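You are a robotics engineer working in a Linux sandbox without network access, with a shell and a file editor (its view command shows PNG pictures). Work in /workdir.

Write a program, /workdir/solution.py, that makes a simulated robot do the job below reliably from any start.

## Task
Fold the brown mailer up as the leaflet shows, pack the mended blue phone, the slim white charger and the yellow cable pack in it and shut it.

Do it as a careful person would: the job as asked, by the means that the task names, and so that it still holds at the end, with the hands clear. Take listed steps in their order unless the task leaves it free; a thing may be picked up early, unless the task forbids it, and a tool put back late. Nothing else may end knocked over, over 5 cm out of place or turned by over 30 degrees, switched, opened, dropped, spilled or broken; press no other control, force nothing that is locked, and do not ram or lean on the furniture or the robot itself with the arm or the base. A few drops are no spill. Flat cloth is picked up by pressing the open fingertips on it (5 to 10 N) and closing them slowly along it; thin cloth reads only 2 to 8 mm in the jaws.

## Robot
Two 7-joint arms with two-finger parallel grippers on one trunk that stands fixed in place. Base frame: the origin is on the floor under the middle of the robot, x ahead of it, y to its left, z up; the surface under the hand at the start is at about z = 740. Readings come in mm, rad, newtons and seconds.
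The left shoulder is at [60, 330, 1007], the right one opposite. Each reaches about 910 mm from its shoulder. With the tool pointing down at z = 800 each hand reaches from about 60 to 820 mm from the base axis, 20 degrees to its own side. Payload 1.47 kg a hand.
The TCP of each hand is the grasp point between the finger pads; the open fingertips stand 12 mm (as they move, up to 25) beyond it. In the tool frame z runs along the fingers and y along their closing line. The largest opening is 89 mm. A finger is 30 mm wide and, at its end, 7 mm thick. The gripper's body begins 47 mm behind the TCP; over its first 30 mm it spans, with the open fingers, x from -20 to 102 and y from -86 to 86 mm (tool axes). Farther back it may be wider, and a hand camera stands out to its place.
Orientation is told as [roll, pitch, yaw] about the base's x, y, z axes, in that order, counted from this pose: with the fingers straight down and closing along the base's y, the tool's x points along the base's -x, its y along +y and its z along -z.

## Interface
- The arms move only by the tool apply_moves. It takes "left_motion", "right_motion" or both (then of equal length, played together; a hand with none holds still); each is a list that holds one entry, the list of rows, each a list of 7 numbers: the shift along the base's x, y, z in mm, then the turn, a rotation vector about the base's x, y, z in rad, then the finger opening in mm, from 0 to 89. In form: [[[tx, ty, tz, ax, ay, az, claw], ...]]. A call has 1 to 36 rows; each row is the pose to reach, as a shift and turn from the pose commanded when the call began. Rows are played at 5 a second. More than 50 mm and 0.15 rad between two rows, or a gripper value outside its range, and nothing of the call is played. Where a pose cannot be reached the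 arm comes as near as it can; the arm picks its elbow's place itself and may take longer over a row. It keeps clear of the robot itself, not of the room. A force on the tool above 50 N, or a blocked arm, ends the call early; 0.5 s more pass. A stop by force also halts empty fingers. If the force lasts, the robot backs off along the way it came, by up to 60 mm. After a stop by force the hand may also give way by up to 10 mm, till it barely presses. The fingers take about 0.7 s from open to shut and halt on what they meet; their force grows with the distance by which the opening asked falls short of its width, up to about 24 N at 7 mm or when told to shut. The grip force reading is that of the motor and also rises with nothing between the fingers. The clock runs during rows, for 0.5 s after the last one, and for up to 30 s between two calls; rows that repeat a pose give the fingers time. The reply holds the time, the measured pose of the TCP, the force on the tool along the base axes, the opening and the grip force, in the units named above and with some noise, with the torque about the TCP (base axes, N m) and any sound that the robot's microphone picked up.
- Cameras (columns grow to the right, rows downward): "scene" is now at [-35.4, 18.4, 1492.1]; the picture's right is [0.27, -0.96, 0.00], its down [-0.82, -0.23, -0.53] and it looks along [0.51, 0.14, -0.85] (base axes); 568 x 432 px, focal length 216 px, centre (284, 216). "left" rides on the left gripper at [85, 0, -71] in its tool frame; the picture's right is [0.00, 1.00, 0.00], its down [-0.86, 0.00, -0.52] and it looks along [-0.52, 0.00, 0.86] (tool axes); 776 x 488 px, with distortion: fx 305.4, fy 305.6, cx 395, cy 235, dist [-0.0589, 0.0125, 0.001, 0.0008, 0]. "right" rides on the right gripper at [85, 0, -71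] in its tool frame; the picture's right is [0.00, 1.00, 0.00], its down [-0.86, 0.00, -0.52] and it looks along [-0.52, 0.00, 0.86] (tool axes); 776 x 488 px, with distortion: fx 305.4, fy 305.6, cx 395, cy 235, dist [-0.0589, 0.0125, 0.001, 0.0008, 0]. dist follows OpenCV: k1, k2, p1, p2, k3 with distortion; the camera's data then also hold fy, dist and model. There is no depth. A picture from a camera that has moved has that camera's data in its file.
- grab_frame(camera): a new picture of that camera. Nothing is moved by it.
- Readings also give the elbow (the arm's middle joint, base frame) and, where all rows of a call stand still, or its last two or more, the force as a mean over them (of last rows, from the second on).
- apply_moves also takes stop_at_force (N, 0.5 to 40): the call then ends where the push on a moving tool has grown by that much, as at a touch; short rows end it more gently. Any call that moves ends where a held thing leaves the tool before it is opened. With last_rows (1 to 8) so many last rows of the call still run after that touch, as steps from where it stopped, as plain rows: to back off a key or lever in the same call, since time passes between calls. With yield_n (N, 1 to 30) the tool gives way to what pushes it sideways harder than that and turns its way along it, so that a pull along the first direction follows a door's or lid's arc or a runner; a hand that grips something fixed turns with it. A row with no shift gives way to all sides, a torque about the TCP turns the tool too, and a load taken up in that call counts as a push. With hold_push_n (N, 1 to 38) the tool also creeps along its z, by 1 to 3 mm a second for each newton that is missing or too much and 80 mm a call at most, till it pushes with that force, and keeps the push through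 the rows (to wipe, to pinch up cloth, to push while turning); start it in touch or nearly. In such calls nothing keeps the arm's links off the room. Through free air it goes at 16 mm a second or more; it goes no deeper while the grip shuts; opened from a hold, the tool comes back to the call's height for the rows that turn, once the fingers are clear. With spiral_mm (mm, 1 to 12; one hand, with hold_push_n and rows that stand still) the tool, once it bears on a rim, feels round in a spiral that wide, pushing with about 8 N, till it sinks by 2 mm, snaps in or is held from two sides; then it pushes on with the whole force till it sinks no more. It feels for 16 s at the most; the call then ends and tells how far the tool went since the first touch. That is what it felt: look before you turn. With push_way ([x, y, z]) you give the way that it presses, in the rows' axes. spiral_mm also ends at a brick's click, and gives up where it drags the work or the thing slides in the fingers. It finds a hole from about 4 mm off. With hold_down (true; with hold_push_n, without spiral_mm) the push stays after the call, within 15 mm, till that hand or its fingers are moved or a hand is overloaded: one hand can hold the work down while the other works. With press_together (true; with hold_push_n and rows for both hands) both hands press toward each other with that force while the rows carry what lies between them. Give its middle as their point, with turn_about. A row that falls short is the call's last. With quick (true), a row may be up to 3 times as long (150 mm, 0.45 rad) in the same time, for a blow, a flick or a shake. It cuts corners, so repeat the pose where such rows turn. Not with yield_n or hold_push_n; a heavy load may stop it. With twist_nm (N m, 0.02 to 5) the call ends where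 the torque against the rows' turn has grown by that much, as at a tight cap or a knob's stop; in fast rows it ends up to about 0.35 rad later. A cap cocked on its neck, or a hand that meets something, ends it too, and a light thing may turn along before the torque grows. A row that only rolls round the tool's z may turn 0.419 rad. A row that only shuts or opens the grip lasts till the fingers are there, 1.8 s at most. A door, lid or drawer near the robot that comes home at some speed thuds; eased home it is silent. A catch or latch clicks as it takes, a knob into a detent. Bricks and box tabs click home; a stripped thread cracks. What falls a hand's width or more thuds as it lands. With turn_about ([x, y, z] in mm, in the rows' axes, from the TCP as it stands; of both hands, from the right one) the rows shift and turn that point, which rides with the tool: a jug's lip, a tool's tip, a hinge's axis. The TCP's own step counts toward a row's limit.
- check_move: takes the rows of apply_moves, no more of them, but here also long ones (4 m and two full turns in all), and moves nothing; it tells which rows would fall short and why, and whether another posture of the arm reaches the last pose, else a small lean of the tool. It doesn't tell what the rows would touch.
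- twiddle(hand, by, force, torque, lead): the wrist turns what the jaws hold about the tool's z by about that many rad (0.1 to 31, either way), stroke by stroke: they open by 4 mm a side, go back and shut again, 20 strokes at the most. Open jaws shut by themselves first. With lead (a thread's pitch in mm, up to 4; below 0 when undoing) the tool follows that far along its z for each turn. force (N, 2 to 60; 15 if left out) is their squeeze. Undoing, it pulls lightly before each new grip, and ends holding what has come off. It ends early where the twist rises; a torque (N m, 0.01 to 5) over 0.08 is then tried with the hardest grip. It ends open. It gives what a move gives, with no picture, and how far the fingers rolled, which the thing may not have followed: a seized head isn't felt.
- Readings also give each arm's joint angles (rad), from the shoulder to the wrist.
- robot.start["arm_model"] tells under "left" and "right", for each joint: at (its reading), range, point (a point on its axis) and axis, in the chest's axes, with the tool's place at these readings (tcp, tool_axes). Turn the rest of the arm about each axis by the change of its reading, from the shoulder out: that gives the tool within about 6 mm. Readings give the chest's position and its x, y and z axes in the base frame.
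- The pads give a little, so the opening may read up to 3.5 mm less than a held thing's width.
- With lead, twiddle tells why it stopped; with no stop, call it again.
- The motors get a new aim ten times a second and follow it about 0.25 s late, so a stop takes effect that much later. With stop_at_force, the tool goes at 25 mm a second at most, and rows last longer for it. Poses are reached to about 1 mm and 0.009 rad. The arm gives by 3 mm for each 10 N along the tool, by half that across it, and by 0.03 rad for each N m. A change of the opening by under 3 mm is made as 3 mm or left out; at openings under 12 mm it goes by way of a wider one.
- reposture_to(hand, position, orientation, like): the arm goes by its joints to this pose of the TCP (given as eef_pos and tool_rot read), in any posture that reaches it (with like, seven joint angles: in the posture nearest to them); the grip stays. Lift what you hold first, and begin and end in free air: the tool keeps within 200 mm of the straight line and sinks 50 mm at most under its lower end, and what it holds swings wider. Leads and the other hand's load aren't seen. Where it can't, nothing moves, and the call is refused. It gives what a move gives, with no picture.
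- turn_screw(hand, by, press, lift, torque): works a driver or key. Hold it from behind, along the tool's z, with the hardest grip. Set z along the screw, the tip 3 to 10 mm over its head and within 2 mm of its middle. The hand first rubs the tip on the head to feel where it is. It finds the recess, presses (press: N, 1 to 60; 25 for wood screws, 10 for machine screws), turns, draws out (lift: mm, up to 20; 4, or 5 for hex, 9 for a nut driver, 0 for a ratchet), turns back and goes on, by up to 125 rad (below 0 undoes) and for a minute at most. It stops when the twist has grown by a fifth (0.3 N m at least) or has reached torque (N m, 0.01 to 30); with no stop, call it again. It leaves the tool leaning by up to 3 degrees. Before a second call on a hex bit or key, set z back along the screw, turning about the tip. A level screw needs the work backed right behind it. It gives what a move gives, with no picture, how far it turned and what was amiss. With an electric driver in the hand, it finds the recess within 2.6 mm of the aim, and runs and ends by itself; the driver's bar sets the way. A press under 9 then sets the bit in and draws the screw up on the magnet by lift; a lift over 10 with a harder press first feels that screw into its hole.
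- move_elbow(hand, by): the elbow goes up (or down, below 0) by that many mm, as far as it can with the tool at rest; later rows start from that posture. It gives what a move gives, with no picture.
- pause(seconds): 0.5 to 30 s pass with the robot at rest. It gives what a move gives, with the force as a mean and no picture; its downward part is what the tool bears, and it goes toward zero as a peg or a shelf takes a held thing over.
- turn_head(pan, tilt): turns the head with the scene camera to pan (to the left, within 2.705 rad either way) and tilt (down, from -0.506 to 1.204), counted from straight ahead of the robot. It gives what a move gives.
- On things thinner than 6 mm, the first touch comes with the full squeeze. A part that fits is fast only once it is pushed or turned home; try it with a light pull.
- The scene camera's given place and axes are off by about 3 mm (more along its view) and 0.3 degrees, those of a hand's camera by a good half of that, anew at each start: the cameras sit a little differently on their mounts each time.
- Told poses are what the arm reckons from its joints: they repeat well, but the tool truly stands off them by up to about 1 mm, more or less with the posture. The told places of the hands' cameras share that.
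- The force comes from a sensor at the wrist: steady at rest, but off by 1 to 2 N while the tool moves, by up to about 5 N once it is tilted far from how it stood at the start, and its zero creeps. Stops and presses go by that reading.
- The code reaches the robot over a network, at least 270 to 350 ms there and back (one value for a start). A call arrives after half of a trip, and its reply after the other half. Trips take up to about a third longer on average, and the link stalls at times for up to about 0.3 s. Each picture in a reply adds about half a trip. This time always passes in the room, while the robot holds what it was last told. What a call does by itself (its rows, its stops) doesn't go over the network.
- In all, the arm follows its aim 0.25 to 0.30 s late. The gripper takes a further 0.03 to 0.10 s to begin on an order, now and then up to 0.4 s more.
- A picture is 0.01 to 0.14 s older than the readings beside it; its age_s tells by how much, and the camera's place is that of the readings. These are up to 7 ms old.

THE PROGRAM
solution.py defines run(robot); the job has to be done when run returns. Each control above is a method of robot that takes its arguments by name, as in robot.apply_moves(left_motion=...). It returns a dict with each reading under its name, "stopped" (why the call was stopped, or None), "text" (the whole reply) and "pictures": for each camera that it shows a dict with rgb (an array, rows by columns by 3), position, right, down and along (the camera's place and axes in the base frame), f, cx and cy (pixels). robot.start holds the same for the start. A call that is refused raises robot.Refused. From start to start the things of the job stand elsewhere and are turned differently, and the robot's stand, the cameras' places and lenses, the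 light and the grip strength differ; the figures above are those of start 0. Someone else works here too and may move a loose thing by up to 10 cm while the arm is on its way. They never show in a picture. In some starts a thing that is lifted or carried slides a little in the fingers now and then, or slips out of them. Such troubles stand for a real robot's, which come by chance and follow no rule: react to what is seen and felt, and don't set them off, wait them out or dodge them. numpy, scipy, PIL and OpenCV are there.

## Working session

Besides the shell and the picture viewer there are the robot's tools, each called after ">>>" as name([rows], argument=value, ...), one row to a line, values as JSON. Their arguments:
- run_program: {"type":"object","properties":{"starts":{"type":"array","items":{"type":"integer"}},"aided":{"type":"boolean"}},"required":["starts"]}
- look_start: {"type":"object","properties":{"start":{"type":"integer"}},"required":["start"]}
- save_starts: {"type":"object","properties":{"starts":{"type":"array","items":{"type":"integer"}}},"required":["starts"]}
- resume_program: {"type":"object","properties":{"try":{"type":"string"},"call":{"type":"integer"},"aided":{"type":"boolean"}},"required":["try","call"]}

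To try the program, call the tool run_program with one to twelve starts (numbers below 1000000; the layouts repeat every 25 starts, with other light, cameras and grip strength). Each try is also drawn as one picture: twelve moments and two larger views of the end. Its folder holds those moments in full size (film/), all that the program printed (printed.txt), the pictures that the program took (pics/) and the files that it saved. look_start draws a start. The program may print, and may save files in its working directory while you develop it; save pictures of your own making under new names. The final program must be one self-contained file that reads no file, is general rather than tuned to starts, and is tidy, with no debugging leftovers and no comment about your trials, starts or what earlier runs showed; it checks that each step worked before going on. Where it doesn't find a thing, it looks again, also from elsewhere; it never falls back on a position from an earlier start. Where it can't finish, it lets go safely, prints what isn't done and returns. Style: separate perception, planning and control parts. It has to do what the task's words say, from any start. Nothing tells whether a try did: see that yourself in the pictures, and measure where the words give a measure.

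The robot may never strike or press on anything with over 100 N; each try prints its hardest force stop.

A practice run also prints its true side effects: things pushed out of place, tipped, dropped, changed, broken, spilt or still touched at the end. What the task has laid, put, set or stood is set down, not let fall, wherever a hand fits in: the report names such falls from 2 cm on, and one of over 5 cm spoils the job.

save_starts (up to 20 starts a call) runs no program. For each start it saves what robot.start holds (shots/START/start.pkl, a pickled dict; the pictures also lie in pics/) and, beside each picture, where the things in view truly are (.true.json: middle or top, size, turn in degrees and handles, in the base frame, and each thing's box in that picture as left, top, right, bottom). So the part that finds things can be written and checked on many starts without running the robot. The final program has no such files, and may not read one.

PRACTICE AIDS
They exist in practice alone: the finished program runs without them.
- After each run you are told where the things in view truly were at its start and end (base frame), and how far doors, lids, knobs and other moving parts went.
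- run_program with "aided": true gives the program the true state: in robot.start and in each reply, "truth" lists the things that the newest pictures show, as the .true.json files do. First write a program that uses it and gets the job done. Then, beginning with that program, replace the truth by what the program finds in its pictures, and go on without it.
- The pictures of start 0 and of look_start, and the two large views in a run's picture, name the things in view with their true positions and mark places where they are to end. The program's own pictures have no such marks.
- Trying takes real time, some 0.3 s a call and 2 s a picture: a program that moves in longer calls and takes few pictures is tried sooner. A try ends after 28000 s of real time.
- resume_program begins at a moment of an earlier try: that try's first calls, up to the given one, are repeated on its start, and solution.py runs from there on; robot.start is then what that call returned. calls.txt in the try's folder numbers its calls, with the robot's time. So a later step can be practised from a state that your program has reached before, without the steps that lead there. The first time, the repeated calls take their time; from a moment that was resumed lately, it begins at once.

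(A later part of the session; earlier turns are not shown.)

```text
truly, parts that move: brown mailer right inner wall turns from 90 (shut) to 0 (open) degrees: 0 at the start, 0 to 108.4 on the way, 96.4 at the end; brown mailer front wall turns from 90 (shut) to 0 (open) degrees: 0 at the start, 0 to 148.1 on the way, 89.4 at the end; brown mailer right back ear turns from 90 (shut) to 0 (open) degrees: 0 at the start, -27.8 to 153 on the way, 89.6 at the end; brown mailer right front ear turns from 90 (shut) to 0 (open) degrees: -0 at the start, -27.8 to 155.1 on the way, 89.5 at the end; brown mailer right lid wing turns from 90 (shut) to 0 (open) degrees: 0 at the start, 0 to 161.8 on the way, 93.3 at the end; brown mailer right wall top turns from 90 (shut) to 0 (open) degrees: 0 at the start, -0.8 to 99.6 on the way, 82.9 at the end; brown mailer right outer wall turns from 90 (shut) to 0 (open) degrees: 0 at the start, -0.4 to 90.4 on the way, 89.6 at the end; brown mailer back wall turns from 90 (shut) to 0 (open) degrees: -0 at the start, -0 to 148 on the way, 90.7 at the end
The mailer is packed and shut.

start 8: the program ran to its end; ended at 1021 s after 416 calls; force stops 0; side effects: none; picture: runs/065_start8/film.png
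truly, at the start (base frame, mm): brown mailer middle [364.0, 95.0, 741.0], turned -71.0 degrees; mended blue phone middle [663.0, -287.0, 754.0], turned -172.0 degrees; brown mailer inside top [367.0, 97.0, 743.0], turned -71.0 degrees; slim white charger middle [569.0, -301.0, 754.0], turned -172.0 degrees; yellow cable pack middle [485.0, -313.0, 754.0], turned 98.0 degrees; small job board middle [564.0, -301.0, 759.0], turned 98.0 degrees; brown mailer back wall middle [453.0, 127.0, 741.0], turned to -0.0 degrees (shut 90.0, open 0.0); brown mailer right back ear middle [494.0, 6.0, 741.0], turned to 0.0 degrees (shut 90.0, open 0.0); brown mailer lid middle [540.0, 158.0, 741.0], turned to -0.0 degrees (shut 90.0, open 0.0); brown mailer right lid wing middle [579.0, 48.0, 741.0], turned to 0.0 degrees (shut 90.0, open 0.0); brown mailer right outer wall middle [409.0, -33.0, 741.0], turned to 0.0 degrees (shut 90.0, open 0.0); brown mailer right wall top middle [421.0, -67.0, 741.0], turned to 0.0 degrees (shut 90.0, open 0.0); brown mailer tuck flap middle [623.0, 187.0, 741.0], turned to -0.0 degrees (shut 90.0, open 0.0); brown mailer right inner wall middle [433.0, -100.0, 741.0], turned to 0.0 degrees (shut 90.0, open 0.0); brown mailer left back ear middle [409.0, 247.0, 741.0], turned to 0.0 degrees (shut 90.0, open 0.0); brown mailer left lid wing middle [502.0, 267.0, 741.0], turned to 0.0 degrees (shut 90.0, open 0.0)
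truly, at the end (base frame, mm): brown mailer left wall top middle [520.0, 268.0, 807.0], turned to 82.5 degrees (shut 90.0, open 0.0); brown mailer right wall top middle [442.0, 83.0, 807.0], turned to 83.2 degrees (shut 90.0, open 0.0); brown mailer left lid wing middle [517.0, 258.0, 780.0], turned to 95.0 degrees (shut 90.0, open 0.0); brown mailer left outer wall middle [521.0, 271.0, 774.0], turned to 89.6 degrees (shut 90.0, open 0.0); brown mailer right lid wing middle [447.0, 92.0, 780.0], turned to 93.0 degrees (shut 90.0, open 0.0); brown mailer left inner wall middle [518.0, 265.0, 775.0], turned to 96.8 degrees (shut 90.0, open 0.0); brown mailer right outer wall middle [441.0, 80.0, 774.0], turned to 89.6 degrees (shut 90.0, open 0.0); brown mailer right inner wall middle [444.0, 87.0, 775.0], turned to 96.1 degrees (shut 90.0, open 0.0); brown mailer lid middle [482.0, 175.0, 804.0], turned to 91.5 degrees (shut 90.0, open 0.0); brown mailer front wall middle [424.0, 200.0, 774.0], turned to 89.3 degrees (shut 90.0, open 0.0); brown mailer tuck flap middle [427.0, 198.0, 773.0], turned to 88.1 degrees (shut 90.0, open 0.0); brown mailer back wall middle [537.0, 152.0, 774.0], turned to 90.7 degrees (shut 90.0, open 0.0); mailer leaflet middle [816.0, 161.0, 873.0], turned -85.0 degrees
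truly, parts that move: brown mailer back wall turns from 90 (shut) to 0 (open) degrees: -0 at the start, -0 to 147.5 on the way, 90.7 at the end; brown mailer right back ear turns from 90 (shut) to 0 (open) degrees: 0 at the start, -27.5 to 153.2 on the way, 89.6 at the end; brown mailer lid turns from 90 (shut) to 0 (open) degrees: -0 at the start, -3.6 to 91.5 on the way, 91.5 at the end; brown mailer right lid wing turns from 90 (shut) to 0 (open) degrees: 0 at the start, 0 to 162.1 on the way, 93 at the end; brown mailer right outer wall turns from 90 (shut) to 0 (open) degrees: 0 at the start, -0.5 to 90.4 on the way, 89.6 at the end; brown mailer right wall top turns from 90 (shut) to 0 (open) degrees: 0 at the start, -0.7 to 99.3 on the way, 83.2 at the end; brown mailer tuck flap turns from 90 (shut) to 0 (open) degrees: -0 at the start, -1 to 103.4 on the way, 88.1 at the end; brown mailer right inner wall turns from 90 (shut) to 0 (open) degrees: 0 at the start, 0 to 109.8 on the way, 96.1 at the end
The mailer is packed and shut.

start 9: the program ran to its end; ended at 804 s after 323 calls; force stops 0; side effects: none; picture: runs/065_start9/film.png
truly, at the start (base frame, mm): brown mailer middle [477.0, 114.0, 741.0], turned -106.0 degrees; mended blue phone middle [345.0, -210.0, 754.0], turned 0.0 degrees; brown mailer inside top [480.0, 113.0, 743.0], turned -106.0 degrees; slim white charger middle [440.0, -210.0, 754.0], turned 0.0 degrees; yellow cable pack middle [525.0, -210.0, 754.0], turned -90.0 degrees; brown mailer left back ear middle [601.0, 211.0, 741.0], turned to 0.0 degrees (shut 90.0, open 0.0); brown mailer left wall top middle [524.0, 279.0, 741.0], turned to 0.0 degrees (shut 90.0, open 0.0); brown mailer left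 outer wall middle [514.0, 245.0, 741.0], turned to 0.0 degrees (shut 90.0, open 0.0); brown mailer left lid wing middle [689.0, 174.0, 741.0], turned to 0.0 degrees (shut 90.0, open 0.0); brown mailer left inner wall middle [534.0, 313.0, 741.0], turned to 0.0 degrees (shut 90.0, open 0.0); brown mailer back wall middle [567.0, 88.0, 741.0], turned to -0.0 degrees (shut 90.0, open 0.0); brown mailer lid middle [656.0, 63.0, 741.0], turned to -0.0 degrees (shut 90.0, open 0.0); brown mailer left front ear middle [423.0, 262.0, 741.0], turned to -0.0 degrees (shut 90.0, open 0.0); mailer leaflet middle [879.0, 186.0, 873.0], turned -84.0 degrees; small job board middle [445.0, -210.0, 759.0], turned -90.0 degrees; brown mailer tuck flap middle [741.0, 38.0, 741.0], turned to -0.0 degrees (shut 90.0, open 0.0)
truly, at the end (base frame, mm): brown mailer middle [480.0, 175.0, 741.0], turned -114.0 degrees; mended blue phone middle [345.0, -210.0, 754.0], turned 0.0 degrees; brown mailer inside top [484.0, 173.0, 743.0], turned -114.0 degrees; slim white charger middle [468.0, -222.0, 754.0], turned 1.0 degrees; yellow cable pack middle [525.0, -210.0, 754.0], turned -90.0 degrees; brown mailer left lid wing middle [584.0, 256.0, 867.0], turned to 0.8 degrees (shut 90.0, open 0.0); brown mailer left wall top middle [521.0, 267.0, 807.0], turned to 83.1 degrees (shut 90.0, open 0.0); brown mailer tuck flap middle [537.0, 150.0, 955.0], turned to 0.0 degrees (shut 90.0, open 0.0); small job board middle [445.0, -210.0, 759.0], turned -90.0 degrees; brown mailer left outer wall middle [522.0, 270.0, 774.0], turned to 89.6 degrees (shut 90.0, open 0.0); brown mailer left inner wall middle [520.0, 263.0, 775.0], turned to 96.2 degrees (shut 90.0, open 0.0); brown mailer lid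 middle [537.0, 150.0, 866.0], turned to 1.1 degrees (shut 90.0, open 0.0); brown mailer right lid wing middle [490.0, 44.0, 867.0], turned to 1.0 degrees (shut 90.0, open 0.0); brown mailer front wall middle [424.0, 200.0, 774.0], turned to 89.3 degrees (shut 90.0, open 0.0); brown mailer back wall middle [537.0, 150.0, 774.0], turned to 89.3 degrees (shut 90.0, open 0.0); brown mailer right wall top middle [440.0, 84.0, 807.0], turned to 81.6 degrees (shut 90.0, open 0.0)
truly, parts that move: brown mailer left back ear turns from 90 (shut) to 0 (open) degrees: 0 at the start, -28 to 153.5 on the way, 89.5 at the end; brown mailer left wall top turns from 90 (shut) to 0 (open) degrees: 0 at the start, -0.1 to 99.6 on the way, 83.1 at the end; brown mailer left outer wall turns from 90 (shut) to 0 (open) degrees: 0 at the start, 0 to 90.4 on the way, 89.6 at the end; brown mailer left lid wing turns from 90 (shut) to 0 (open) degrees: 0 at the start, 0 to 4.2 on the way, 0.8 at the end; brown mailer left inner wall turns from 90 (shut) to 0 (open) degrees: 0 at the start, -0.9 to 108.4 on the way, 96.2 at the end; brown mailer back wall turns from 90 (shut) to 0 (open) degrees: -0 at the start, -0 to 148.1 on the way, 89.3 at the end; brown mailer lid turns from 90 (shut) to 0 (open) degrees: -0 at the start, -1.9 to 13.7 on the way, 1.1 at the end; brown mailer left front ear turns from 90 (shut) to 0 (open) degrees: -0 at the start, -27.8 to 154.7 on the way, 89.5 at the end
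Could not pack the charger: the charger has moved
Could not pack the charger: the charger had to be slid clear first
Could not pack the charger: the charger had to be slid clear first
Could not pack the charger: the charger had to be slid clear first
Could not pack the charger: the charger had to be slid clear first
Not done: pack the charger, pack the cable pack, pack the phone, fold the right wing, fold the left wing, fold the tuck flap, shut the lid

start 10: the program ran to its end; ended at 1042 s after 415 calls; force stops 0; side effects: none; picture: runs/065_start10/film.png
truly, at the start (base frame, mm): brown mailer middle [452.0, 147.0, 741.0], turned -64.0 degrees; mended blue phone middle [468.0, -208.0, 754.0], turned -14.0 degrees; brown mailer inside top [456.0, 149.0, 743.0], turned -64.0 degrees; slim white charger middle [559.0, -231.0, 754.0], turned -14.0 degrees; yellow cable pack middle [642.0, -253.0, 754.0], turned -104.0 degrees; brown mailer front wall middle [368.0, 106.0, 741.0], turned to 0.0 degrees (shut 90.0, open 0.0); brown mailer back wall middle [537.0, 188.0, 741.0], turned to -0.0 degrees (shut 90.0, open 0.0); brown mailer left outer wall middle [392.0, 269.0, 741.0], turned to 0.0 degrees (shut 90.0, open 0.0); brown mailer left front ear middle [313.0, 221.0, 741.0], turned to -0.0 degrees (shut 90.0, open 0.0); brown mailer right outer wall middle [512.0, 25.0, 741.0], turned to 0.0 degrees (shut 90.0, open 0.0); brown mailer left back ear middle [479.0, 302.0, 741.0], turned to 0.0 degrees (shut 90.0, open 0.0); brown mailer right front ear middle [424.0, -8.0, 741.0], turned to -0.0 degrees (shut 90.0, open 0.0); brown mailer left wall top middle [377.0, 302.0, 741.0], turned to 0.0 degrees (shut 90.0, open 0.0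); brown mailer right back ear middle [591.0, 73.0, 741.0], turned to 0.0 degrees (shut 90.0, open 0.0); brown mailer right wall top middle [527.0, -7.0, 741.0], turned to 0.0 degrees (shut 90.0, open 0.0); brown mailer left inner wall middle [361.0, 333.0, 741.0], turned to 0.0 degrees (shut 90.0, open 0.0)
truly, at the end (base frame, mm): brown mailer left wall top middle [523.0, 267.0, 807.0], turned to 82.5 degrees (shut 90.0, open 0.0); brown mailer right wall top middle [442.0, 83.0, 807.0], turned to 81.5 degrees (shut 90.0, open 0.0); brown mailer left lid wing middle [520.0, 257.0, 780.0], turned to 94.0 degrees (shut 90.0, open 0.0); brown mailer right lid wing middle [447.0, 92.0, 780.0], turned to 93.3 degrees (shut 90.0, open 0.0); brown mailer left outer wall middle [524.0, 270.0, 774.0], turned to 89.6 degrees (shut 90.0, open 0.0); brown mailer right outer wall middle [441.0, 80.0, 774.0], turned to 89.6 degrees (shut 90.0, open 0.0); brown mailer left inner wall middle [521.0, 263.0, 775.0], turned to 96.8 degrees (shut 90.0, open 0.0); brown mailer right inner wall middle [443.0, 87.0, 776.0], turned to 97.8 degrees (shut 90.0, open 0.0); brown mailer lid middle [483.0, 175.0, 804.0], turned to 91.5 degrees (shut 90.0, open 0.0); brown mailer front wall middle [426.0, 200.0, 774.0], turned to 89.3 degrees (shut 90.0, open 0.0); brown mailer tuck flap middle [429.0, 199.0, 773.0], turned to 88.1 degrees (shut 90.0, open 0.0); brown mailer back wall middle [538.0, 150.0, 774.0], turned to 90.7 degrees (shut 90.0, open 0.0); small job board middle [564.0, -233.0, 759.0], turned -104.0 degrees
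truly, parts that move: brown mailer front wall turns from 90 (shut) to 0 (open) degrees: 0 at the start, 0 to 148 on the way, 89.3 at the end; brown mailer back wall turns from 90 (shut) to 0 (open) degrees: -0 at the start, -0 to 147.9 on the way, 90.7 at the end; brown mailer left outer wall turns from 90 (shut) to 0 (open) degrees: 0 at the start, 0 to 90.4 on the way, 89.6 at the end; brown mailer left front ear turns from 90 (shut) to 0 (open) degrees: -0 at the start, -27.8 to 154.1 on the way, 89.5 at the end; brown mailer right outer wall turns from 90 (shut) to 0 (open) degrees: 0 at the start, -0.5 to 90.4 on the way, 89.6 at the end; brown mailer left back ear turns from 90 (shut) to 0 (open) degrees: 0 at the start, -27.8 to 154 on the way, 89.6 at the end; brown mailer right front ear turns from 90 (shut) to 0 (open) degrees: -0 at the start, -27.8 to 153.8 on the way, 89.5 at the end; brown mailer left wall top turns from 90 (shut) to 0 (open) degrees: 0 at the start, 0 to 99.6 on the way, 82.5 at the end
The mailer is packed and shut.

start 11: the program ran to its end; ended at 1083 s after 440 calls; force stops 0; side effects: none; picture: runs/065_start11/film.png
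truly, at the start (base frame, mm): brown mailer middle [403.0, 263.0, 741.0], turned -85.0 degrees; mended blue phone middle [346.0, -79.0, 754.0], turned 11.0 degrees; brown mailer inside top [407.0, 263.0, 743.0], turned -85.0 degrees; slim white charger middle [439.0, -62.0, 754.0], turned 11.0 degrees; yellow cable pack middle [523.0, -46.0, 754.0], turned -79.0 degrees; small job board middle [444.0, -61.0, 759.0], turned -79.0 degrees; brown mailer front wall middle [309.0, 255.0, 741.0], turned to 0.0 degrees (shut 90.0, open 0.0); brown mailer left front ear middle [300.0, 382.0, 741.0], turned to -0.0 degrees (shut 90.0, open 0.0); brown mailer left outer wall middle [391.0, 398.0, 741.0], turned to 0.0 degrees (shut 90.0, open 0.0); brown mailer back wall middle [497.0, 270.0, 741.0], turned to -0.0 degrees (shut 90.0, open 0.0); brown mailer right inner wall middle [420.0, 56.0, 741.0], turned to 0.0 degrees (shut 90.0, open 0.0); brown mailer left wall top middle [388.0, 434.0, 741.0], turned to 0.0 degrees (shut 90.0, open 0.0); brown mailer left back ear middle [485.0, 397.0, 741.0], turned to 0.0 degrees (shut 90.0, open 0.0); brown mailer right front ear middle [321.0, 128.0, 741.0], turned to -0.0 degrees (shut 90.0, open 0.0); brown mailer right outer wall middle [414.0, 127.0, 741.0], turned to 0.0 degrees (shut 90.0, open 0.0); brown mailer right wall top middle [417.0, 91.0, 741.0], turned to 0.0 degrees (shut 90.0, open 0.0)
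truly, at the end (base frame, mm): brown mailer left wall top middle [523.0, 266.0, 807.0], turned to 81.3 degrees (shut 90.0, open 0.0); brown mailer right wall top middle [441.0, 84.0, 807.0], turned to 83.5 degrees (shut 90.0, open 0.0); brown mailer left lid wing middle [519.0, 257.0, 780.0], turned to 95.0 degrees (shut 90.0, open 0.0); brown mailer right lid wing middle [445.0, 92.0, 780.0], turned to 94.1 degrees (shut 90.0, open 0.0); brown mailer left outer wall middle [524.0, 269.0, 774.0], turned to 89.6 degrees (shut 90.0, open 0.0); brown mailer left inner wall middle [521.0, 263.0, 776.0], turned to 98.0 degrees (shut 90.0, open 0.0); brown mailer right outer wall middle [439.0, 81.0, 774.0], turned to 89.6 degrees (shut 90.0, open 0.0); brown mailer right inner wall middle [442.0, 87.0, 775.0], turned to 95.8 degrees (shut 90.0, open 0.0); brown mailer lid middle [482.0, 175.0, 804.0], turned to 91.5 degrees (shut 90.0, open 0.0); small job board middle [444.0, -61.0, 759.0], turned -79.0 degrees; brown mailer front wall middle [425.0, 200.0, 774.0], turned to 89.4 degrees (shut 90.0, open 0.0); brown mailer tuck flap middle [428.0, 199.0, 773.0], turned to 88.1 degrees (shut 90.0, open 0.0); brown mailer back wall middle [537.0, 150.0, 774.0], turned to 90.7 degrees (shut 90.0, open 0.0); mailer leaflet middle [821.0, 270.0, 873.0], turned -77.0 degrees
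truly, parts that move: brown mailer front wall turns from 90 (shut) to 0 (open) degrees: 0 at the start, 0 to 147.6 on the way, 89.4 at the end; brown mailer left front ear turns from 90 (shut) to 0 (open) degrees: -0 at the start, -27.2 to 153.1 on the way, 89.6 at the end; brown mailer left outer wall turns from 90 (shut) to 0 (open) degrees: 0 at the start, 0 to 90.4 on the way, 89.6 at the end; brown mailer back wall turns from 90 (shut) to 0 (open) degrees: -0 at the start, -0 to 147.9 on the way, 90.7 at the end; brown mailer right inner wall turns from 90 (shut) to 0 (open) degrees: 0 at the start, 0 to 109.5 on the way, 95.8 at the end; brown mailer left wall top turns from 90 (shut) to 0 (open) degrees: 0 at the start, 0 to 99.6 on the way, 81.3 at the end; brown mailer left back ear turns from 90 (shut) to 0 (open) degrees: 0 at the start, -27.8 to 153.6 on the way, 89.6 at the end; brown mailer right front ear turns from 90 (shut) to 0 (open) degrees: -0 at the start, -27.2 to 155.3 on the way, 89.5 at the end
Could not shut the lid: the lid stands at 82 degrees
The mailer is packed and shut.

start 12: the program ran to its end; ended at 1028 s after 415 calls; force stops 0; side effects: none; picture: runs/065_start12/film.png
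truly, at the start (base frame, mm): brown mailer middle [358.0, 142.0, 741.0], turned -96.0 degrees; mended blue phone middle [342.0, -197.0, 754.0], turned -2.0 degrees; brown mailer inside top [362.0, 141.0, 743.0], turned -96.0 degrees; slim white charger middle [437.0, -201.0, 754.0], turned -2.0 degrees; yellow cable pack middle [522.0, -204.0, 754.0], turned -92.0 degrees; small job board middle [442.0, -201.0, 759.0], turned -92.0 degrees; brown mailer right inner wall middle [334.0, -64.0, 741.0], turned to 0.0 degrees (shut 90.0, open 0.0); brown mailer right back ear middle [435.0, 5.0, 741.0], turned to 0.0 degrees (shut 90.0, open 0.0); brown mailer back wall middle [451.0, 131.0, 741.0], turned to -0.0 degrees (shut 90.0, open 0.0); brown mailer right lid wing middle [531.0, 5.0, 741.0], turned to 0.0 degrees (shut 90.0, open 0.0); brown mailer right wall top middle [338.0, -29.0, 741.0], turned to 0.0 degrees (shut 90.0, open 0.0); brown mailer left back ear middle [464.0, 258.0, 741.0], turned to 0.0 degrees (shut 90.0, open 0.0); brown mailer left outer wall middle [373.0, 277.0, 741.0], turned to 0.0 degrees (shut 90.0, open 0.0); brown mailer lid middle [543.0, 121.0, 741.0], turned to -0.0 degrees (shut 90.0, open 0.0); brown mailer right outer wall middle [342.0, 7.0, 741.0], turned to 0.0 degrees (shut 90.0, open 0.0); brown mailer left lid wing middle [557.0, 236.0, 741.0], turned to 0.0 degrees (shut 90.0, open 0.0)
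truly, at the end (base frame, mm): brown mailer left wall top middle [524.0, 268.0, 807.0], turned to 81.3 degrees (shut 90.0, open 0.0); brown mailer right wall top middle [441.0, 85.0, 807.0], turned to 83.2 degrees (shut 90.0, open 0.0); brown mailer right lid wing middle [446.0, 94.0, 780.0], turned to 94.7 degrees (shut 90.0, open 0.0); brown mailer left lid wing middle [520.0, 258.0, 780.0], turned to 94.7 degrees (shut 90.0, open 0.0); brown mailer left outer wall middle [525.0, 271.0, 774.0], turned to 89.6 degrees (shut 90.0, open 0.0); brown mailer right outer wall middle [439.0, 82.0, 774.0], turned to 89.6 degrees (shut 90.0, open 0.0); brown mailer left inner wall middle [522.0, 264.0, 776.0], turned to 97.9 degrees (shut 90.0, open 0.0); brown mailer right inner wall middle [442.0, 89.0, 775.0], turned to 96.1 degrees (shut 90.0, open 0.0); brown mailer lid middle [483.0, 176.0, 804.0], turned to 91.5 degrees (shut 90.0, open 0.0); brown mailer front wall middle [426.0, 202.0, 774.0], turned to 89.3 degrees (shut 90.0, open 0.0); brown mailer tuck flap middle [429.0, 201.0, 773.0], turned to 88.1 degrees (shut 90.0, open 0.0); brown mailer back wall middle [538.0, 151.0, 774.0], turned to 90.7 degrees (shut 90.0, open 0.0); small job board middle [442.0, -201.0, 759.0], turned -92.0 degrees; mailer leaflet middle [839.0, 146.0, 873.0], turned -104.0 degrees
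truly, parts that move: brown mailer right inner wall turns from 90 (shut) to 0 (open) degrees: 0 at the start, 0 to 110.1 on the way, 96.1 at the end; brown mailer right back ear turns from 90 (shut) to 0 (open) degrees: 0 at the start, -27.8 to 152.9 on the way, 89.6 at the end; brown mailer back wall turns from 90 (shut) to 0 (open) degrees: -0 at the start, -0 to 147.9 on the way, 90.7 at the end; brown mailer right lid wing turns from 90 (shut) to 0 (open) degrees: 0 at the start, 0 to 165.2 on the way, 94.7 at the end; brown mailer right wall top turns from 90 (shut) to 0 (open) degrees: 0 at the start, -0.8 to 99 on the way, 83.2 at the end; brown mailer left back ear turns from 90 (shut) to 0 (open) degrees: 0 at the start, -27.8 to 154.3 on the way, 89.6 at the end; brown mailer left outer wall turns from 90 (shut) to 0 (open) degrees: 0 at the start, 0 to 90.4 on the way, 89.6 at the end; brown mailer lid turns from 90 (shut) to 0 (open) degrees: -0 at the start, -3.6 to 91.5 on the way, 91.5 at the end
The mailer is packed and shut.

start 14: the program ran to its end; ended at 1038 s after 415 calls; force stops 0; side effects: none; picture: runs/065_start14/film.png
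truly, at the start (base frame, mm): brown mailer middle [375.0, 297.0, 741.0], turned -125.0 degrees; mended blue phone middle [327.0, -118.0, 754.0], turned 12.0 degrees; brown mailer inside top [378.0, 295.0, 743.0], turned -125.0 degrees; slim white charger middle [420.0, -98.0, 754.0], turned 12.0 degrees; yellow cable pack middle [503.0, -79.0, 754.0], turned -78.0 degrees; small job board middle [425.0, -96.0, 759.0], turned -78.0 degrees; brown mailer right lid wing middle [462.0, 94.0, 741.0], turned to 0.0 degrees (shut 90.0, open 0.0); brown mailer right back ear middle [378.0, 139.0, 741.0], turned to 0.0 degrees (shut 90.0, open 0.0); brown mailer back wall middle [452.0, 243.0, 741.0], turned to -0.0 degrees (shut 90.0, open 0.0); brown mailer tuck flap middle [600.0, 139.0, 741.0], turned to -0.0 degrees (shut 90.0, open 0.0); brown mailer right outer wall middle [297.0, 185.0, 741.0], turned to 0.0 degrees (shut 90.0, open 0.0); brown mailer lid middle [528.0, 190.0, 741.0], turned to -0.0 degrees (shut 90.0, open 0.0); brown mailer front wall middle [298.0, 351.0, 741.0], turned to 0.0 degrees (shut 90.0, open 0.0); brown mailer right wall top middle [276.0, 156.0, 741.0], turned to 0.0 degrees (shut 90.0, open 0.0); brown mailer right front ear middle [226.0, 245.0, 741.0], turned to -0.0 degrees (shut 90.0, open 0.0); brown mailer left back ear middle [524.0, 348.0, 741.0], turned to 0.0 degrees (shut 90.0, open 0.0)
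truly, at the end (base frame, mm): brown mailer left wall top middle [522.0, 268.0, 807.0], turned to 82.4 degrees (shut 90.0, open 0.0); brown mailer right wall top middle [442.0, 84.0, 807.0], turned to 82.1 degrees (shut 90.0, open 0.0); brown mailer left lid wing middle [518.0, 258.0, 780.0], turned to 95.3 degrees (shut 90.0, open 0.0); brown mailer right lid wing middle [446.0, 92.0, 780.0], turned to 91.8 degrees (shut 90.0, open 0.0); brown mailer left outer wall middle [523.0, 271.0, 774.0], turned to 89.6 degrees (shut 90.0, open 0.0); brown mailer left inner wall middle [520.0, 264.0, 775.0], turned to 96.9 degrees (shut 90.0, open 0.0); brown mailer right outer wall middle [440.0, 81.0, 774.0], turned to 89.6 degrees (shut 90.0, open 0.0); brown mailer right inner wall middle [443.0, 87.0, 775.0], turned to 97.2 degrees (shut 90.0, open 0.0); brown mailer lid middle [482.0, 176.0, 804.0], turned to 91.5 degrees (shut 90.0, open 0.0); small job board middle [425.0, -96.0, 759.0], turned -78.0 degrees; brown mailer front wall middle [425.0, 200.0, 774.0], turned to 89.3 degrees (shut 90.0, open 0.0); brown mailer tuck flap middle [428.0, 199.0, 773.0], turned to 88.1 degrees (shut 90.0, open 0.0); brown mailer back wall middle [538.0, 152.0, 774.0], turned to 90.7 degrees (shut 90.0, open 0.0); mailer leaflet middle [819.0, 376.0, 873.0], turned -71.0 degrees
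truly, parts that move: brown mailer right lid wing turns from 90 (shut) to 0 (open) degrees: 0 at the start, 0 to 160.7 on the way, 91.8 at the end; brown mailer right back ear turns from 90 (shut) to 0 (open) degrees: 0 at the start, -27.8 to 152.2 on the way, 89.6 at the end; brown mailer back wall turns from 90 (shut) to 0 (open) degrees: -0 at the start, -0 to 148 on the way, 90.7 at the end; brown mailer tuck flap turns from 90 (shut) to 0 (open) degrees: -0 at the start, -4.1 to 103.6 on the way, 88.1 at the end; brown mailer right outer wall turns from 90 (shut) to 0 (open) degrees: 0 at the start, -0.5 to 90.4 on the way, 89.6 at the end; brown mailer lid turns from 90 (shut) to 0 (open) degrees: -0 at the start, -3.5 to 91.5 on the way, 91.5 at the end; brown mailer front wall turns from 90 (shut) to 0 (open) degrees: 0 at the start, 0 to 148 on the way, 89.3 at the end; brown mailer right wall top turns from 90 (shut) to 0 (open) degrees: 0 at the start, -1 to 98.5 on the way, 82.1 at the end
The mailer is packed and shut.

start 21: the program ran to its end; ended at 1049 s after 415 calls; force stops 0; side effects: none; picture: runs/065_start21/film.png
truly, at the start (base frame, mm): brown mailer middle [343.0, 337.0, 741.0], turned -115.0 degrees; mended blue phone middle [295.0, -60.0, 754.0], turned 0.0 degrees; brown mailer inside top [347.0, 335.0, 743.0], turned -115.0 degrees; slim white charger middle [390.0, -60.0, 754.0], turned 0.0 degrees; yellow cable pack middle [475.0, -60.0, 754.0], turned -90.0 degrees; small job board middle [395.0, -60.0, 759.0], turned -90.0 degrees; brown mailer right lid wing middle [463.0, 152.0, 741.0], turned to 0.0 degrees (shut 90.0, open 0.0); brown mailer right back ear middle [373.0, 182.0, 741.0],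 turned to 0.0 degrees (shut 90.0, open 0.0); brown mailer left outer wall middle [401.0, 460.0, 741.0], turned to 0.0 degrees (shut 90.0, open 0.0); brown mailer left wall top middle [417.0, 492.0, 741.0], turned to 0.0 degrees (shut 90.0, open 0.0); brown mailer left back ear middle [482.0, 413.0, 741.0], turned to 0.0 degrees (shut 90.0, open 0.0); brown mailer tuck flap middle [592.0, 219.0, 741.0], turned to -0.0 degrees (shut 90.0, open 0.0); brown mailer lid middle [512.0, 257.0, 741.0], turned to -0.0 degrees (shut 90.0, open 0.0); brown mailer left inner wall middle [432.0, 524.0, 741.0], turned to 0.0 degrees (shut 90.0, open 0.0); brown mailer right inner wall middle [255.0, 150.0, 741.0], turned to 0.0 degrees (shut 90.0, open 0.0); brown mailer right wall top middle [270.0, 182.0, 741.0], turned to 0.0 degrees (shut 90.0, open 0.0)
truly, at the end (base frame, mm): brown mailer left wall top middle [523.0, 267.0, 807.0], turned to 81.8 degrees (shut 90.0, open 0.0); brown mailer right wall top middle [442.0, 84.0, 807.0], turned to 81.8 degrees (shut 90.0, open 0.0); brown mailer left lid wing middle [520.0, 257.0, 780.0], turned to 95.2 degrees (shut 90.0, open 0.0); brown mailer left outer wall middle [524.0, 270.0, 774.0], turned to 89.6 degrees (shut 90.0, open 0.0); brown mailer left inner wall middle [522.0, 264.0, 775.0], turned to 97.5 degrees (shut 90.0, open 0.0); brown mailer right lid wing middle [447.0, 92.0, 780.0], turned to 92.7 degrees (shut 90.0, open 0.0); brown mailer right outer wall middle [441.0, 81.0, 774.0], turned to 89.6 degrees (shut 90.0, open 0.0); brown mailer right inner wall middle [444.0, 87.0, 775.0], turned to 97.5 degrees (shut 90.0, open 0.0); brown mailer lid middle [483.0, 175.0, 804.0], turned to 91.5 degrees (shut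 90.0, open 0.0); small job board middle [395.0, -60.0, 759.0], turned -90.0 degrees; brown mailer front wall middle [426.0, 200.0, 774.0], turned to 89.3 degrees (shut 90.0, open 0.0); brown mailer tuck flap middle [429.0, 199.0, 773.0], turned to 88.1 degrees (shut 90.0, open 0.0); brown mailer back wall middle [539.0, 151.0, 774.0], turned to 90.7 degrees (shut 90.0, open 0.0); mailer leaflet middle [853.0, 305.0, 873.0], turned -74.0 degrees
truly, parts that move: brown mailer right lid wing turns from 90 (shut) to 0 (open) degrees: 0 at the start, 0 to 161.5 on the way, 92.7 at the end; brown mailer right back ear turns from 90 (shut) to 0 (open) degrees: 0 at the start, -27.6 to 152.6 on the way, 89.6 at the end; brown mailer left outer wall turns from 90 (shut) to 0 (open) degrees: 0 at the start, 0 to 90.4 on the way, 89.6 at the end; brown mailer left wall top turns from 90 (shut) to 0 (open) degrees: 0 at the start, 0 to 99.5 on the way, 81.8 at the end; brown mailer left back ear turns from 90 (shut) to 0 (open) degrees: 0 at the start, -27.6 to 155.7 on the way, 89.6 at the end; brown mailer tuck flap turns from 90 (shut) to 0 (open) degrees: -0 at the start, -1 to 103.7 on the way, 88.1 at the end; brown mailer lid turns from 90 (shut) to 0 (open) degrees: -0 at the start, -3.9 to 91.5 on the way, 91.5 at the end; brown mailer left inner wall turns from 90 (shut) to 0 (open) degrees: 0 at the start, -1.5 to 109.8 on the way, 97.5 at the end
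The mailer is packed and shut.

start 23: the program ran to its end; ended at 1054 s after 425 calls; force stops 0; side effects: none; picture: runs/065_start23/film.png
truly, at the start (base frame, mm): brown mailer middle [518.0, 274.0, 741.0], turned -76.0 degrees; mended blue phone middle [651.0, -119.0, 754.0], turned 174.0 degrees; brown mailer inside top [522.0, 275.0, 743.0], turned -76.0 degrees; slim white charger middle [557.0, -109.0, 754.0], turned 174.0 degrees; yellow cable pack middle [472.0, -99.0, 754.0], turned 84.0 degrees; small job board middle [552.0, -108.0, 759.0], turned 84.0 degrees; brown mailer front wall middle [427.0, 251.0, 741.0], turned to 0.0 degrees (shut 90.0, open 0.0); brown mailer left front ear middle [397.0, 375.0, 741.0], turned to -0.0 degrees (shut 90.0, open 0.0); brown mailer right inner wall middle [570.0, 74.0, 741.0], turned to 0.0 degrees (shut 90.0, open 0.0); brown mailer right front ear middle [460.0, 128.0, 741.0], turned to -0.0 degrees (shut 90.0, open 0.0); brown mailer left outer wall middle [484.0, 406.0, 741.0], turned to 0.0 degrees (shut 90.0, open 0.0); brown mailer right wall top middle [561.0, 108.0, 741.0], turned to 0.0 degrees (shut 90.0, open 0.0); brown mailer left wall top middle [476.0, 441.0, 741.0], turned to 0.0 degrees (shut 90.0, open 0.0); brown mailer right outer wall middle [552.0, 143.0, 741.0], turned to 0.0 degrees (shut 90.0, open 0.0); brown mailer left inner wall middle [467.0, 475.0, 741.0], turned to 0.0 degrees (shut 90.0, open 0.0); brown mailer back wall middle [609.0, 298.0, 741.0], turned to -0.0 degrees (shut 90.0, open 0.0)
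truly, at the end (base frame, mm): brown mailer left wall top middle [518.0, 269.0, 807.0], turned to 81.7 degrees (shut 90.0, open 0.0); brown mailer right wall top middle [439.0, 85.0, 807.0], turned to 82.3 degrees (shut 90.0, open 0.0); brown mailer left lid wing middle [515.0, 259.0, 780.0], turned to 95.3 degrees (shut 90.0, open 0.0); brown mailer right lid wing middle [444.0, 94.0, 780.0], turned to 94.4 degrees (shut 90.0, open 0.0); brown mailer left outer wall middle [520.0, 272.0, 774.0], turned to 89.6 degrees (shut 90.0, open 0.0); brown mailer left inner wall middle [517.0, 266.0, 775.0], turned to 97.6 degrees (shut 90.0, open 0.0); brown mailer right outer wall middle [438.0, 82.0, 774.0], turned to 89.6 degrees (shut 90.0, open 0.0); brown mailer right inner wall middle [440.0, 89.0, 775.0], turned to 97.1 degrees (shut 90.0, open 0.0); brown mailer lid middle [479.0, 177.0, 804.0], turned to 91.5 degrees (shut 90.0, open 0.0); brown mailer front wall middle [422.0, 202.0, 774.0], turned to 89.4 degrees (shut 90.0, open 0.0); brown mailer tuck flap middle [425.0, 201.0, 773.0], turned to 88.1 degrees (shut 90.0, open 0.0); brown mailer back wall middle [535.0, 153.0, 774.0], turned to 90.7 degrees (shut 90.0, open 0.0); small job board middle [552.0, -108.0, 759.0], turned 84.0 degrees
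truly, parts that move: brown mailer front wall turns from 90 (shut) to 0 (open) degrees: 0 at the start, 0 to 147.8 on the way, 89.4 at the end; brown mailer left front ear turns from 90 (shut) to 0 (open) degrees: -0 at the start, -27.7 to 154.2 on the way, 89.5 at the end; brown mailer right inner wall turns from 90 (shut) to 0 (open) degrees: 0 at the start, 0 to 110.1 on the way, 97.1 at the end; brown mailer right front ear turns from 90 (shut) to 0 (open) degrees: -0 at the start, -27.7 to 154.5 on the way, 89.5 at the end; brown mailer left outer wall turns from 90 (shut) to 0 (open) degrees: 0 at the start, 0 to 90.4 on the way, 89.6 at the end; brown mailer right wall top turns from 90 (shut) to 0 (open) degrees: 0 at the start, -0.7 to 98.3 on the way, 82.3 at the end; brown mailer left wall top turns from 90 (shut) to 0 (open) degrees: 0 at the start, -0.1 to 99.6 on the way, 81.7 at the end; brown mailer right outer wall turns from 90 (shut) to 0 (open) degrees: 0 at the start, -0.3 to 90.4 on the way, 89.6 at the end
Could not pack the phone: the phone has moved
The mailer is packed and shut.

start 24: the program ran to its end; ended at 1016 s after 413 calls; force stops 0; side effects: none; picture: runs/065_start24/film.png
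truly, at the start (base frame, mm): brown mailer middle [374.0, 274.0, 741.0], turned -79.0 degrees; mended blue phone middle [345.0, -60.0, 754.0], turned 0.0 degrees; brown mailer inside top [378.0, 275.0, 743.0], turned -79.0 degrees; slim white charger middle [440.0, -60.0, 754.0], turned 0.0 degrees; yellow cable pack middle [525.0, -60.0, 754.0], turned -90.0 degrees; small job board middle [445.0, -60.0, 759.0], turned -90.0 degrees; brown mailer back wall middle [466.0, 292.0, 741.0], turned to -0.0 degrees (shut 90.0, open 0.0); brown mailer left back ear middle [441.0, 417.0, 741.0], turned to 0.0 degrees (shut 90.0, open 0.0); brown mailer left outer wall middle [348.0, 407.0, 741.0], turned to 0.0 degrees (shut 90.0, open 0.0); brown mailer right inner wall middle [414.0, 71.0, 741.0], turned to 0.0 degrees (shut 90.0, open 0.0); brown mailer front wall middle [282.0, 256.0, 741.0], turned to 0.0 degrees (shut 90.0, open 0.0); brown mailer lid middle [557.0, 310.0, 741.0], turned to -0.0 degrees (shut 90.0, open 0.0); brown mailer right back ear middle [489.0, 167.0, 741.0], turned to 0.0 degrees (shut 90.0, open 0.0); brown mailer right outer wall middle [400.0, 140.0, 741.0], turned to 0.0 degrees (shut 90.0, open 0.0); brown mailer left wall top middle [341.0, 443.0, 741.0], turned to 0.0 degrees (shut 90.0, open 0.0); brown mailer right wall top middle [407.0, 105.0, 741.0], turned to 0.0 degrees (shut 90.0, open 0.0)
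truly, at the end (base frame, mm): brown mailer left wall top middle [523.0, 267.0, 807.0], turned to 81.3 degrees (shut 90.0, open 0.0); brown mailer right wall top middle [442.0, 84.0, 807.0], turned to 81.7 degrees (shut 90.0, open 0.0); brown mailer left lid wing middle [519.0, 257.0, 780.0], turned to 95.5 degrees (shut 90.0, open 0.0); brown mailer right lid wing middle [446.0, 93.0, 780.0], turned to 93.4 degrees (shut 90.0, open 0.0); brown mailer left outer wall middle [524.0, 270.0, 774.0], turned to 89.6 degrees (shut 90.0, open 0.0); brown mailer right outer wall middle [440.0, 81.0, 774.0], turned to 89.6 degrees (shut 90.0, open 0.0); brown mailer left inner wall middle [521.0, 264.0, 776.0], turned to 98.0 degrees (shut 90.0, open 0.0); brown mailer right inner wall middle [443.0, 88.0, 775.0], turned to 97.6 degrees (shut 90.0, open 0.0); brown mailer lid middle [483.0, 175.0, 804.0], turned to 91.5 degrees (shut 90.0, open 0.0); small job board middle [445.0, -60.0, 759.0], turned -90.0 degrees; brown mailer front wall middle [426.0, 201.0, 774.0], turned to 89.4 degrees (shut 90.0, open 0.0); brown mailer tuck flap middle [429.0, 200.0, 773.0], turned to 88.1 degrees (shut 90.0, open 0.0); brown mailer back wall middle [538.0, 151.0, 774.0], turned to 90.7 degrees (shut 90.0, open 0.0); mailer leaflet middle [863.0, 348.0, 873.0], turned -85.0 degrees
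truly, parts that move: brown mailer back wall turns from 90 (shut) to 0 (open) degrees: -0 at the start, -0 to 148 on the way, 90.7 at the end; brown mailer left back ear turns from 90 (shut) to 0 (open) degrees: 0 at the start, -27.8 to 153.4 on the way, 89.6 at the end; brown mailer left outer wall turns from 90 (shut) to 0 (open) degrees: 0 at the start, 0 to 90.4 on the way, 89.6 at the end; brown mailer right inner wall turns from 90 (shut) to 0 (open) degrees: 0 at the start, 0 to 109.8 on the way, 97.6 at the end; brown mailer front wall turns from 90 (shut) to 0 (open) degrees: 0 at the start, 0 to 148 on the way, 89.4 at the end; brown mailer lid turns from 90 (shut) to 0 (open) degrees: -0 at the start, -3.6 to 91.5 on the way, 91.5 at the end; brown mailer right back ear turns from 90 (shut) to 0 (open) degrees: 0 at the start, -27.8 to 151.7 on the way, 89.6 at the end; brown mailer right outer wall turns from 90 (shut) to 0 (open) degrees: 0 at the start, -0.2 to 90.4 on the way, 89.6 at the end
The mailer is packed and shut.
```

```bash
cd /workdir && ls runs | tail -30 && dev/sum 065 | head -150
```

```text
059_start0
060_start0
061_start0
062_start0
063_start0
063_start7
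064_start1
064_start10
064_start11
064_start12
064_start13
064_start2
064_start3
064_start4
064_start5
064_start6
064_start8
064_start9
065_start1
065_start10
065_start11
065_start12
065_start14
065_start21
065_start23
065_start24
065_start4
065_start5
065_start8
065_start9
--- 065_start1 END 1033.9 f The mailer is packed and shut.
OBS BAD 400 err [-1.6 -0.3 -1.1] share 0.79 tf=61(49)
--- 065_start4 END 1055.7 f The mailer is packed and shut.
ITEM BAD 12 charger [0.4 9.3] -2 true [540.0, -210.0, 754.0] 0
ITEM BAD 12 phone None None true [445.0, -210.0, 754.0] 0
TROUBLE pack the charger the charger has moved
ITEM BAD 297 charger None None true [455.0, 158.0, 751.0] 0
OBS BAD 406 err [-0.4 -0.1  0. ] share 0.71 tf=62(49)
--- 065_start5 END 1055.8 r The mailer is packed and shut.
ITEM BAD 316 phone None None true [395.0, -60.0, 754.0] 0
ITEM BAD 318 phone None None true [395.0, -60.0, 754.0] 0
ITEM BAD 334 phone None None true [472.0, 181.0, 768.0] 1
--- 065_start8 END 1020.6 b The mailer is packed and shut.
ITEM BAD 319 phone None None true [663.0, -287.0, 754.0] 0
ITEM BAD 321 phone None None true [663.0, -287.0, 754.0] 0
ITEM BAD 337 phone None None true [470.0, 179.0, 768.0] 1
--- 065_start9 END 803.3 lb Not done: pack the charger, pack the cable pack, pack the phone, fold the right 
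TROUBLE pack the charger the charger has moved
TROUBLE pack the charger the charger had to be slid clear first
TROUBLE pack the charger the charger had to be slid clear first
TROUBLE pack the charger the charger had to be slid clear first
TROUBLE pack the charger the charger had to be slid clear first
--- 065_start10 END 1041.4 f The mailer is packed and shut.
ITEM BAD 317 phone None None true [468.0, -208.0, 754.0] 0
ITEM BAD 336 phone None None true [471.0, 178.0, 768.0] 1
OBS BAD 388 err [ 0.6  0.3 -0.2] share 0.78 tf=19(0)
--- 065_start11 END 1082.2 f The mailer is packed and shut.
ITEM BAD 12 charger [-7.  -3.8] -2 true [439.0, -62.0, 754.0] 0
OBS BAD 398 err [-0.9  1.1  0. ] share 0.72 tf=63(49)
TROUBLE shut the lid the lid stands at 82 degrees
--- 065_start12 END 1027.4 r The mailer is packed and shut.
OBS BAD 397 err [-1.1  1.6 -0.8] share 0.74 tf=63(49)
--- 065_start14 END 1037.6 r The mailer is packed and shut.
ITEM BAD 12 cable pack None None true [503.0, -79.0, 754.0] 0
ITEM BAD 318 phone None None true [327.0, -118.0, 754.0] 0
ITEM BAD 320 phone None None true [327.0, -118.0, 754.0] 0
OBS BAD 378 err [ 0.6  0.  -0.2] share 0.82 llw=81(96)
--- 065_start21 END 1047.9 r The mailer is packed and shut.
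OBS BAD 398 err [ 0.1 -2.3 -0. ] share 0.66 tf=66(49)
--- 065_start23 END 1053.3 f The mailer is packed and shut.
ITEM BAD 12 phone [-5.3  5. ] -2 true [651.0, -119.0, 754.0] 0
ITEM BAD 320 phone [ 47. -21.] 1 true [594.0, -122.0, 754.0] 0
TROUBLE pack the phone the phone has moved
OBS BAD 407 err [-0.5 -2.1 -0.1] share 0.66 tf=64(49)
--- 065_start24 END 1015.2 b The mailer is packed and shut.
ITEM BAD 316 phone None None true [345.0, -60.0, 754.0] 0
ITEM BAD 318 phone None None true [345.0, -60.0, 754.0] 0
OBS BAD 396 err [-0.7 -2.3 -0.3] share 0.79 tf=64(49)
```

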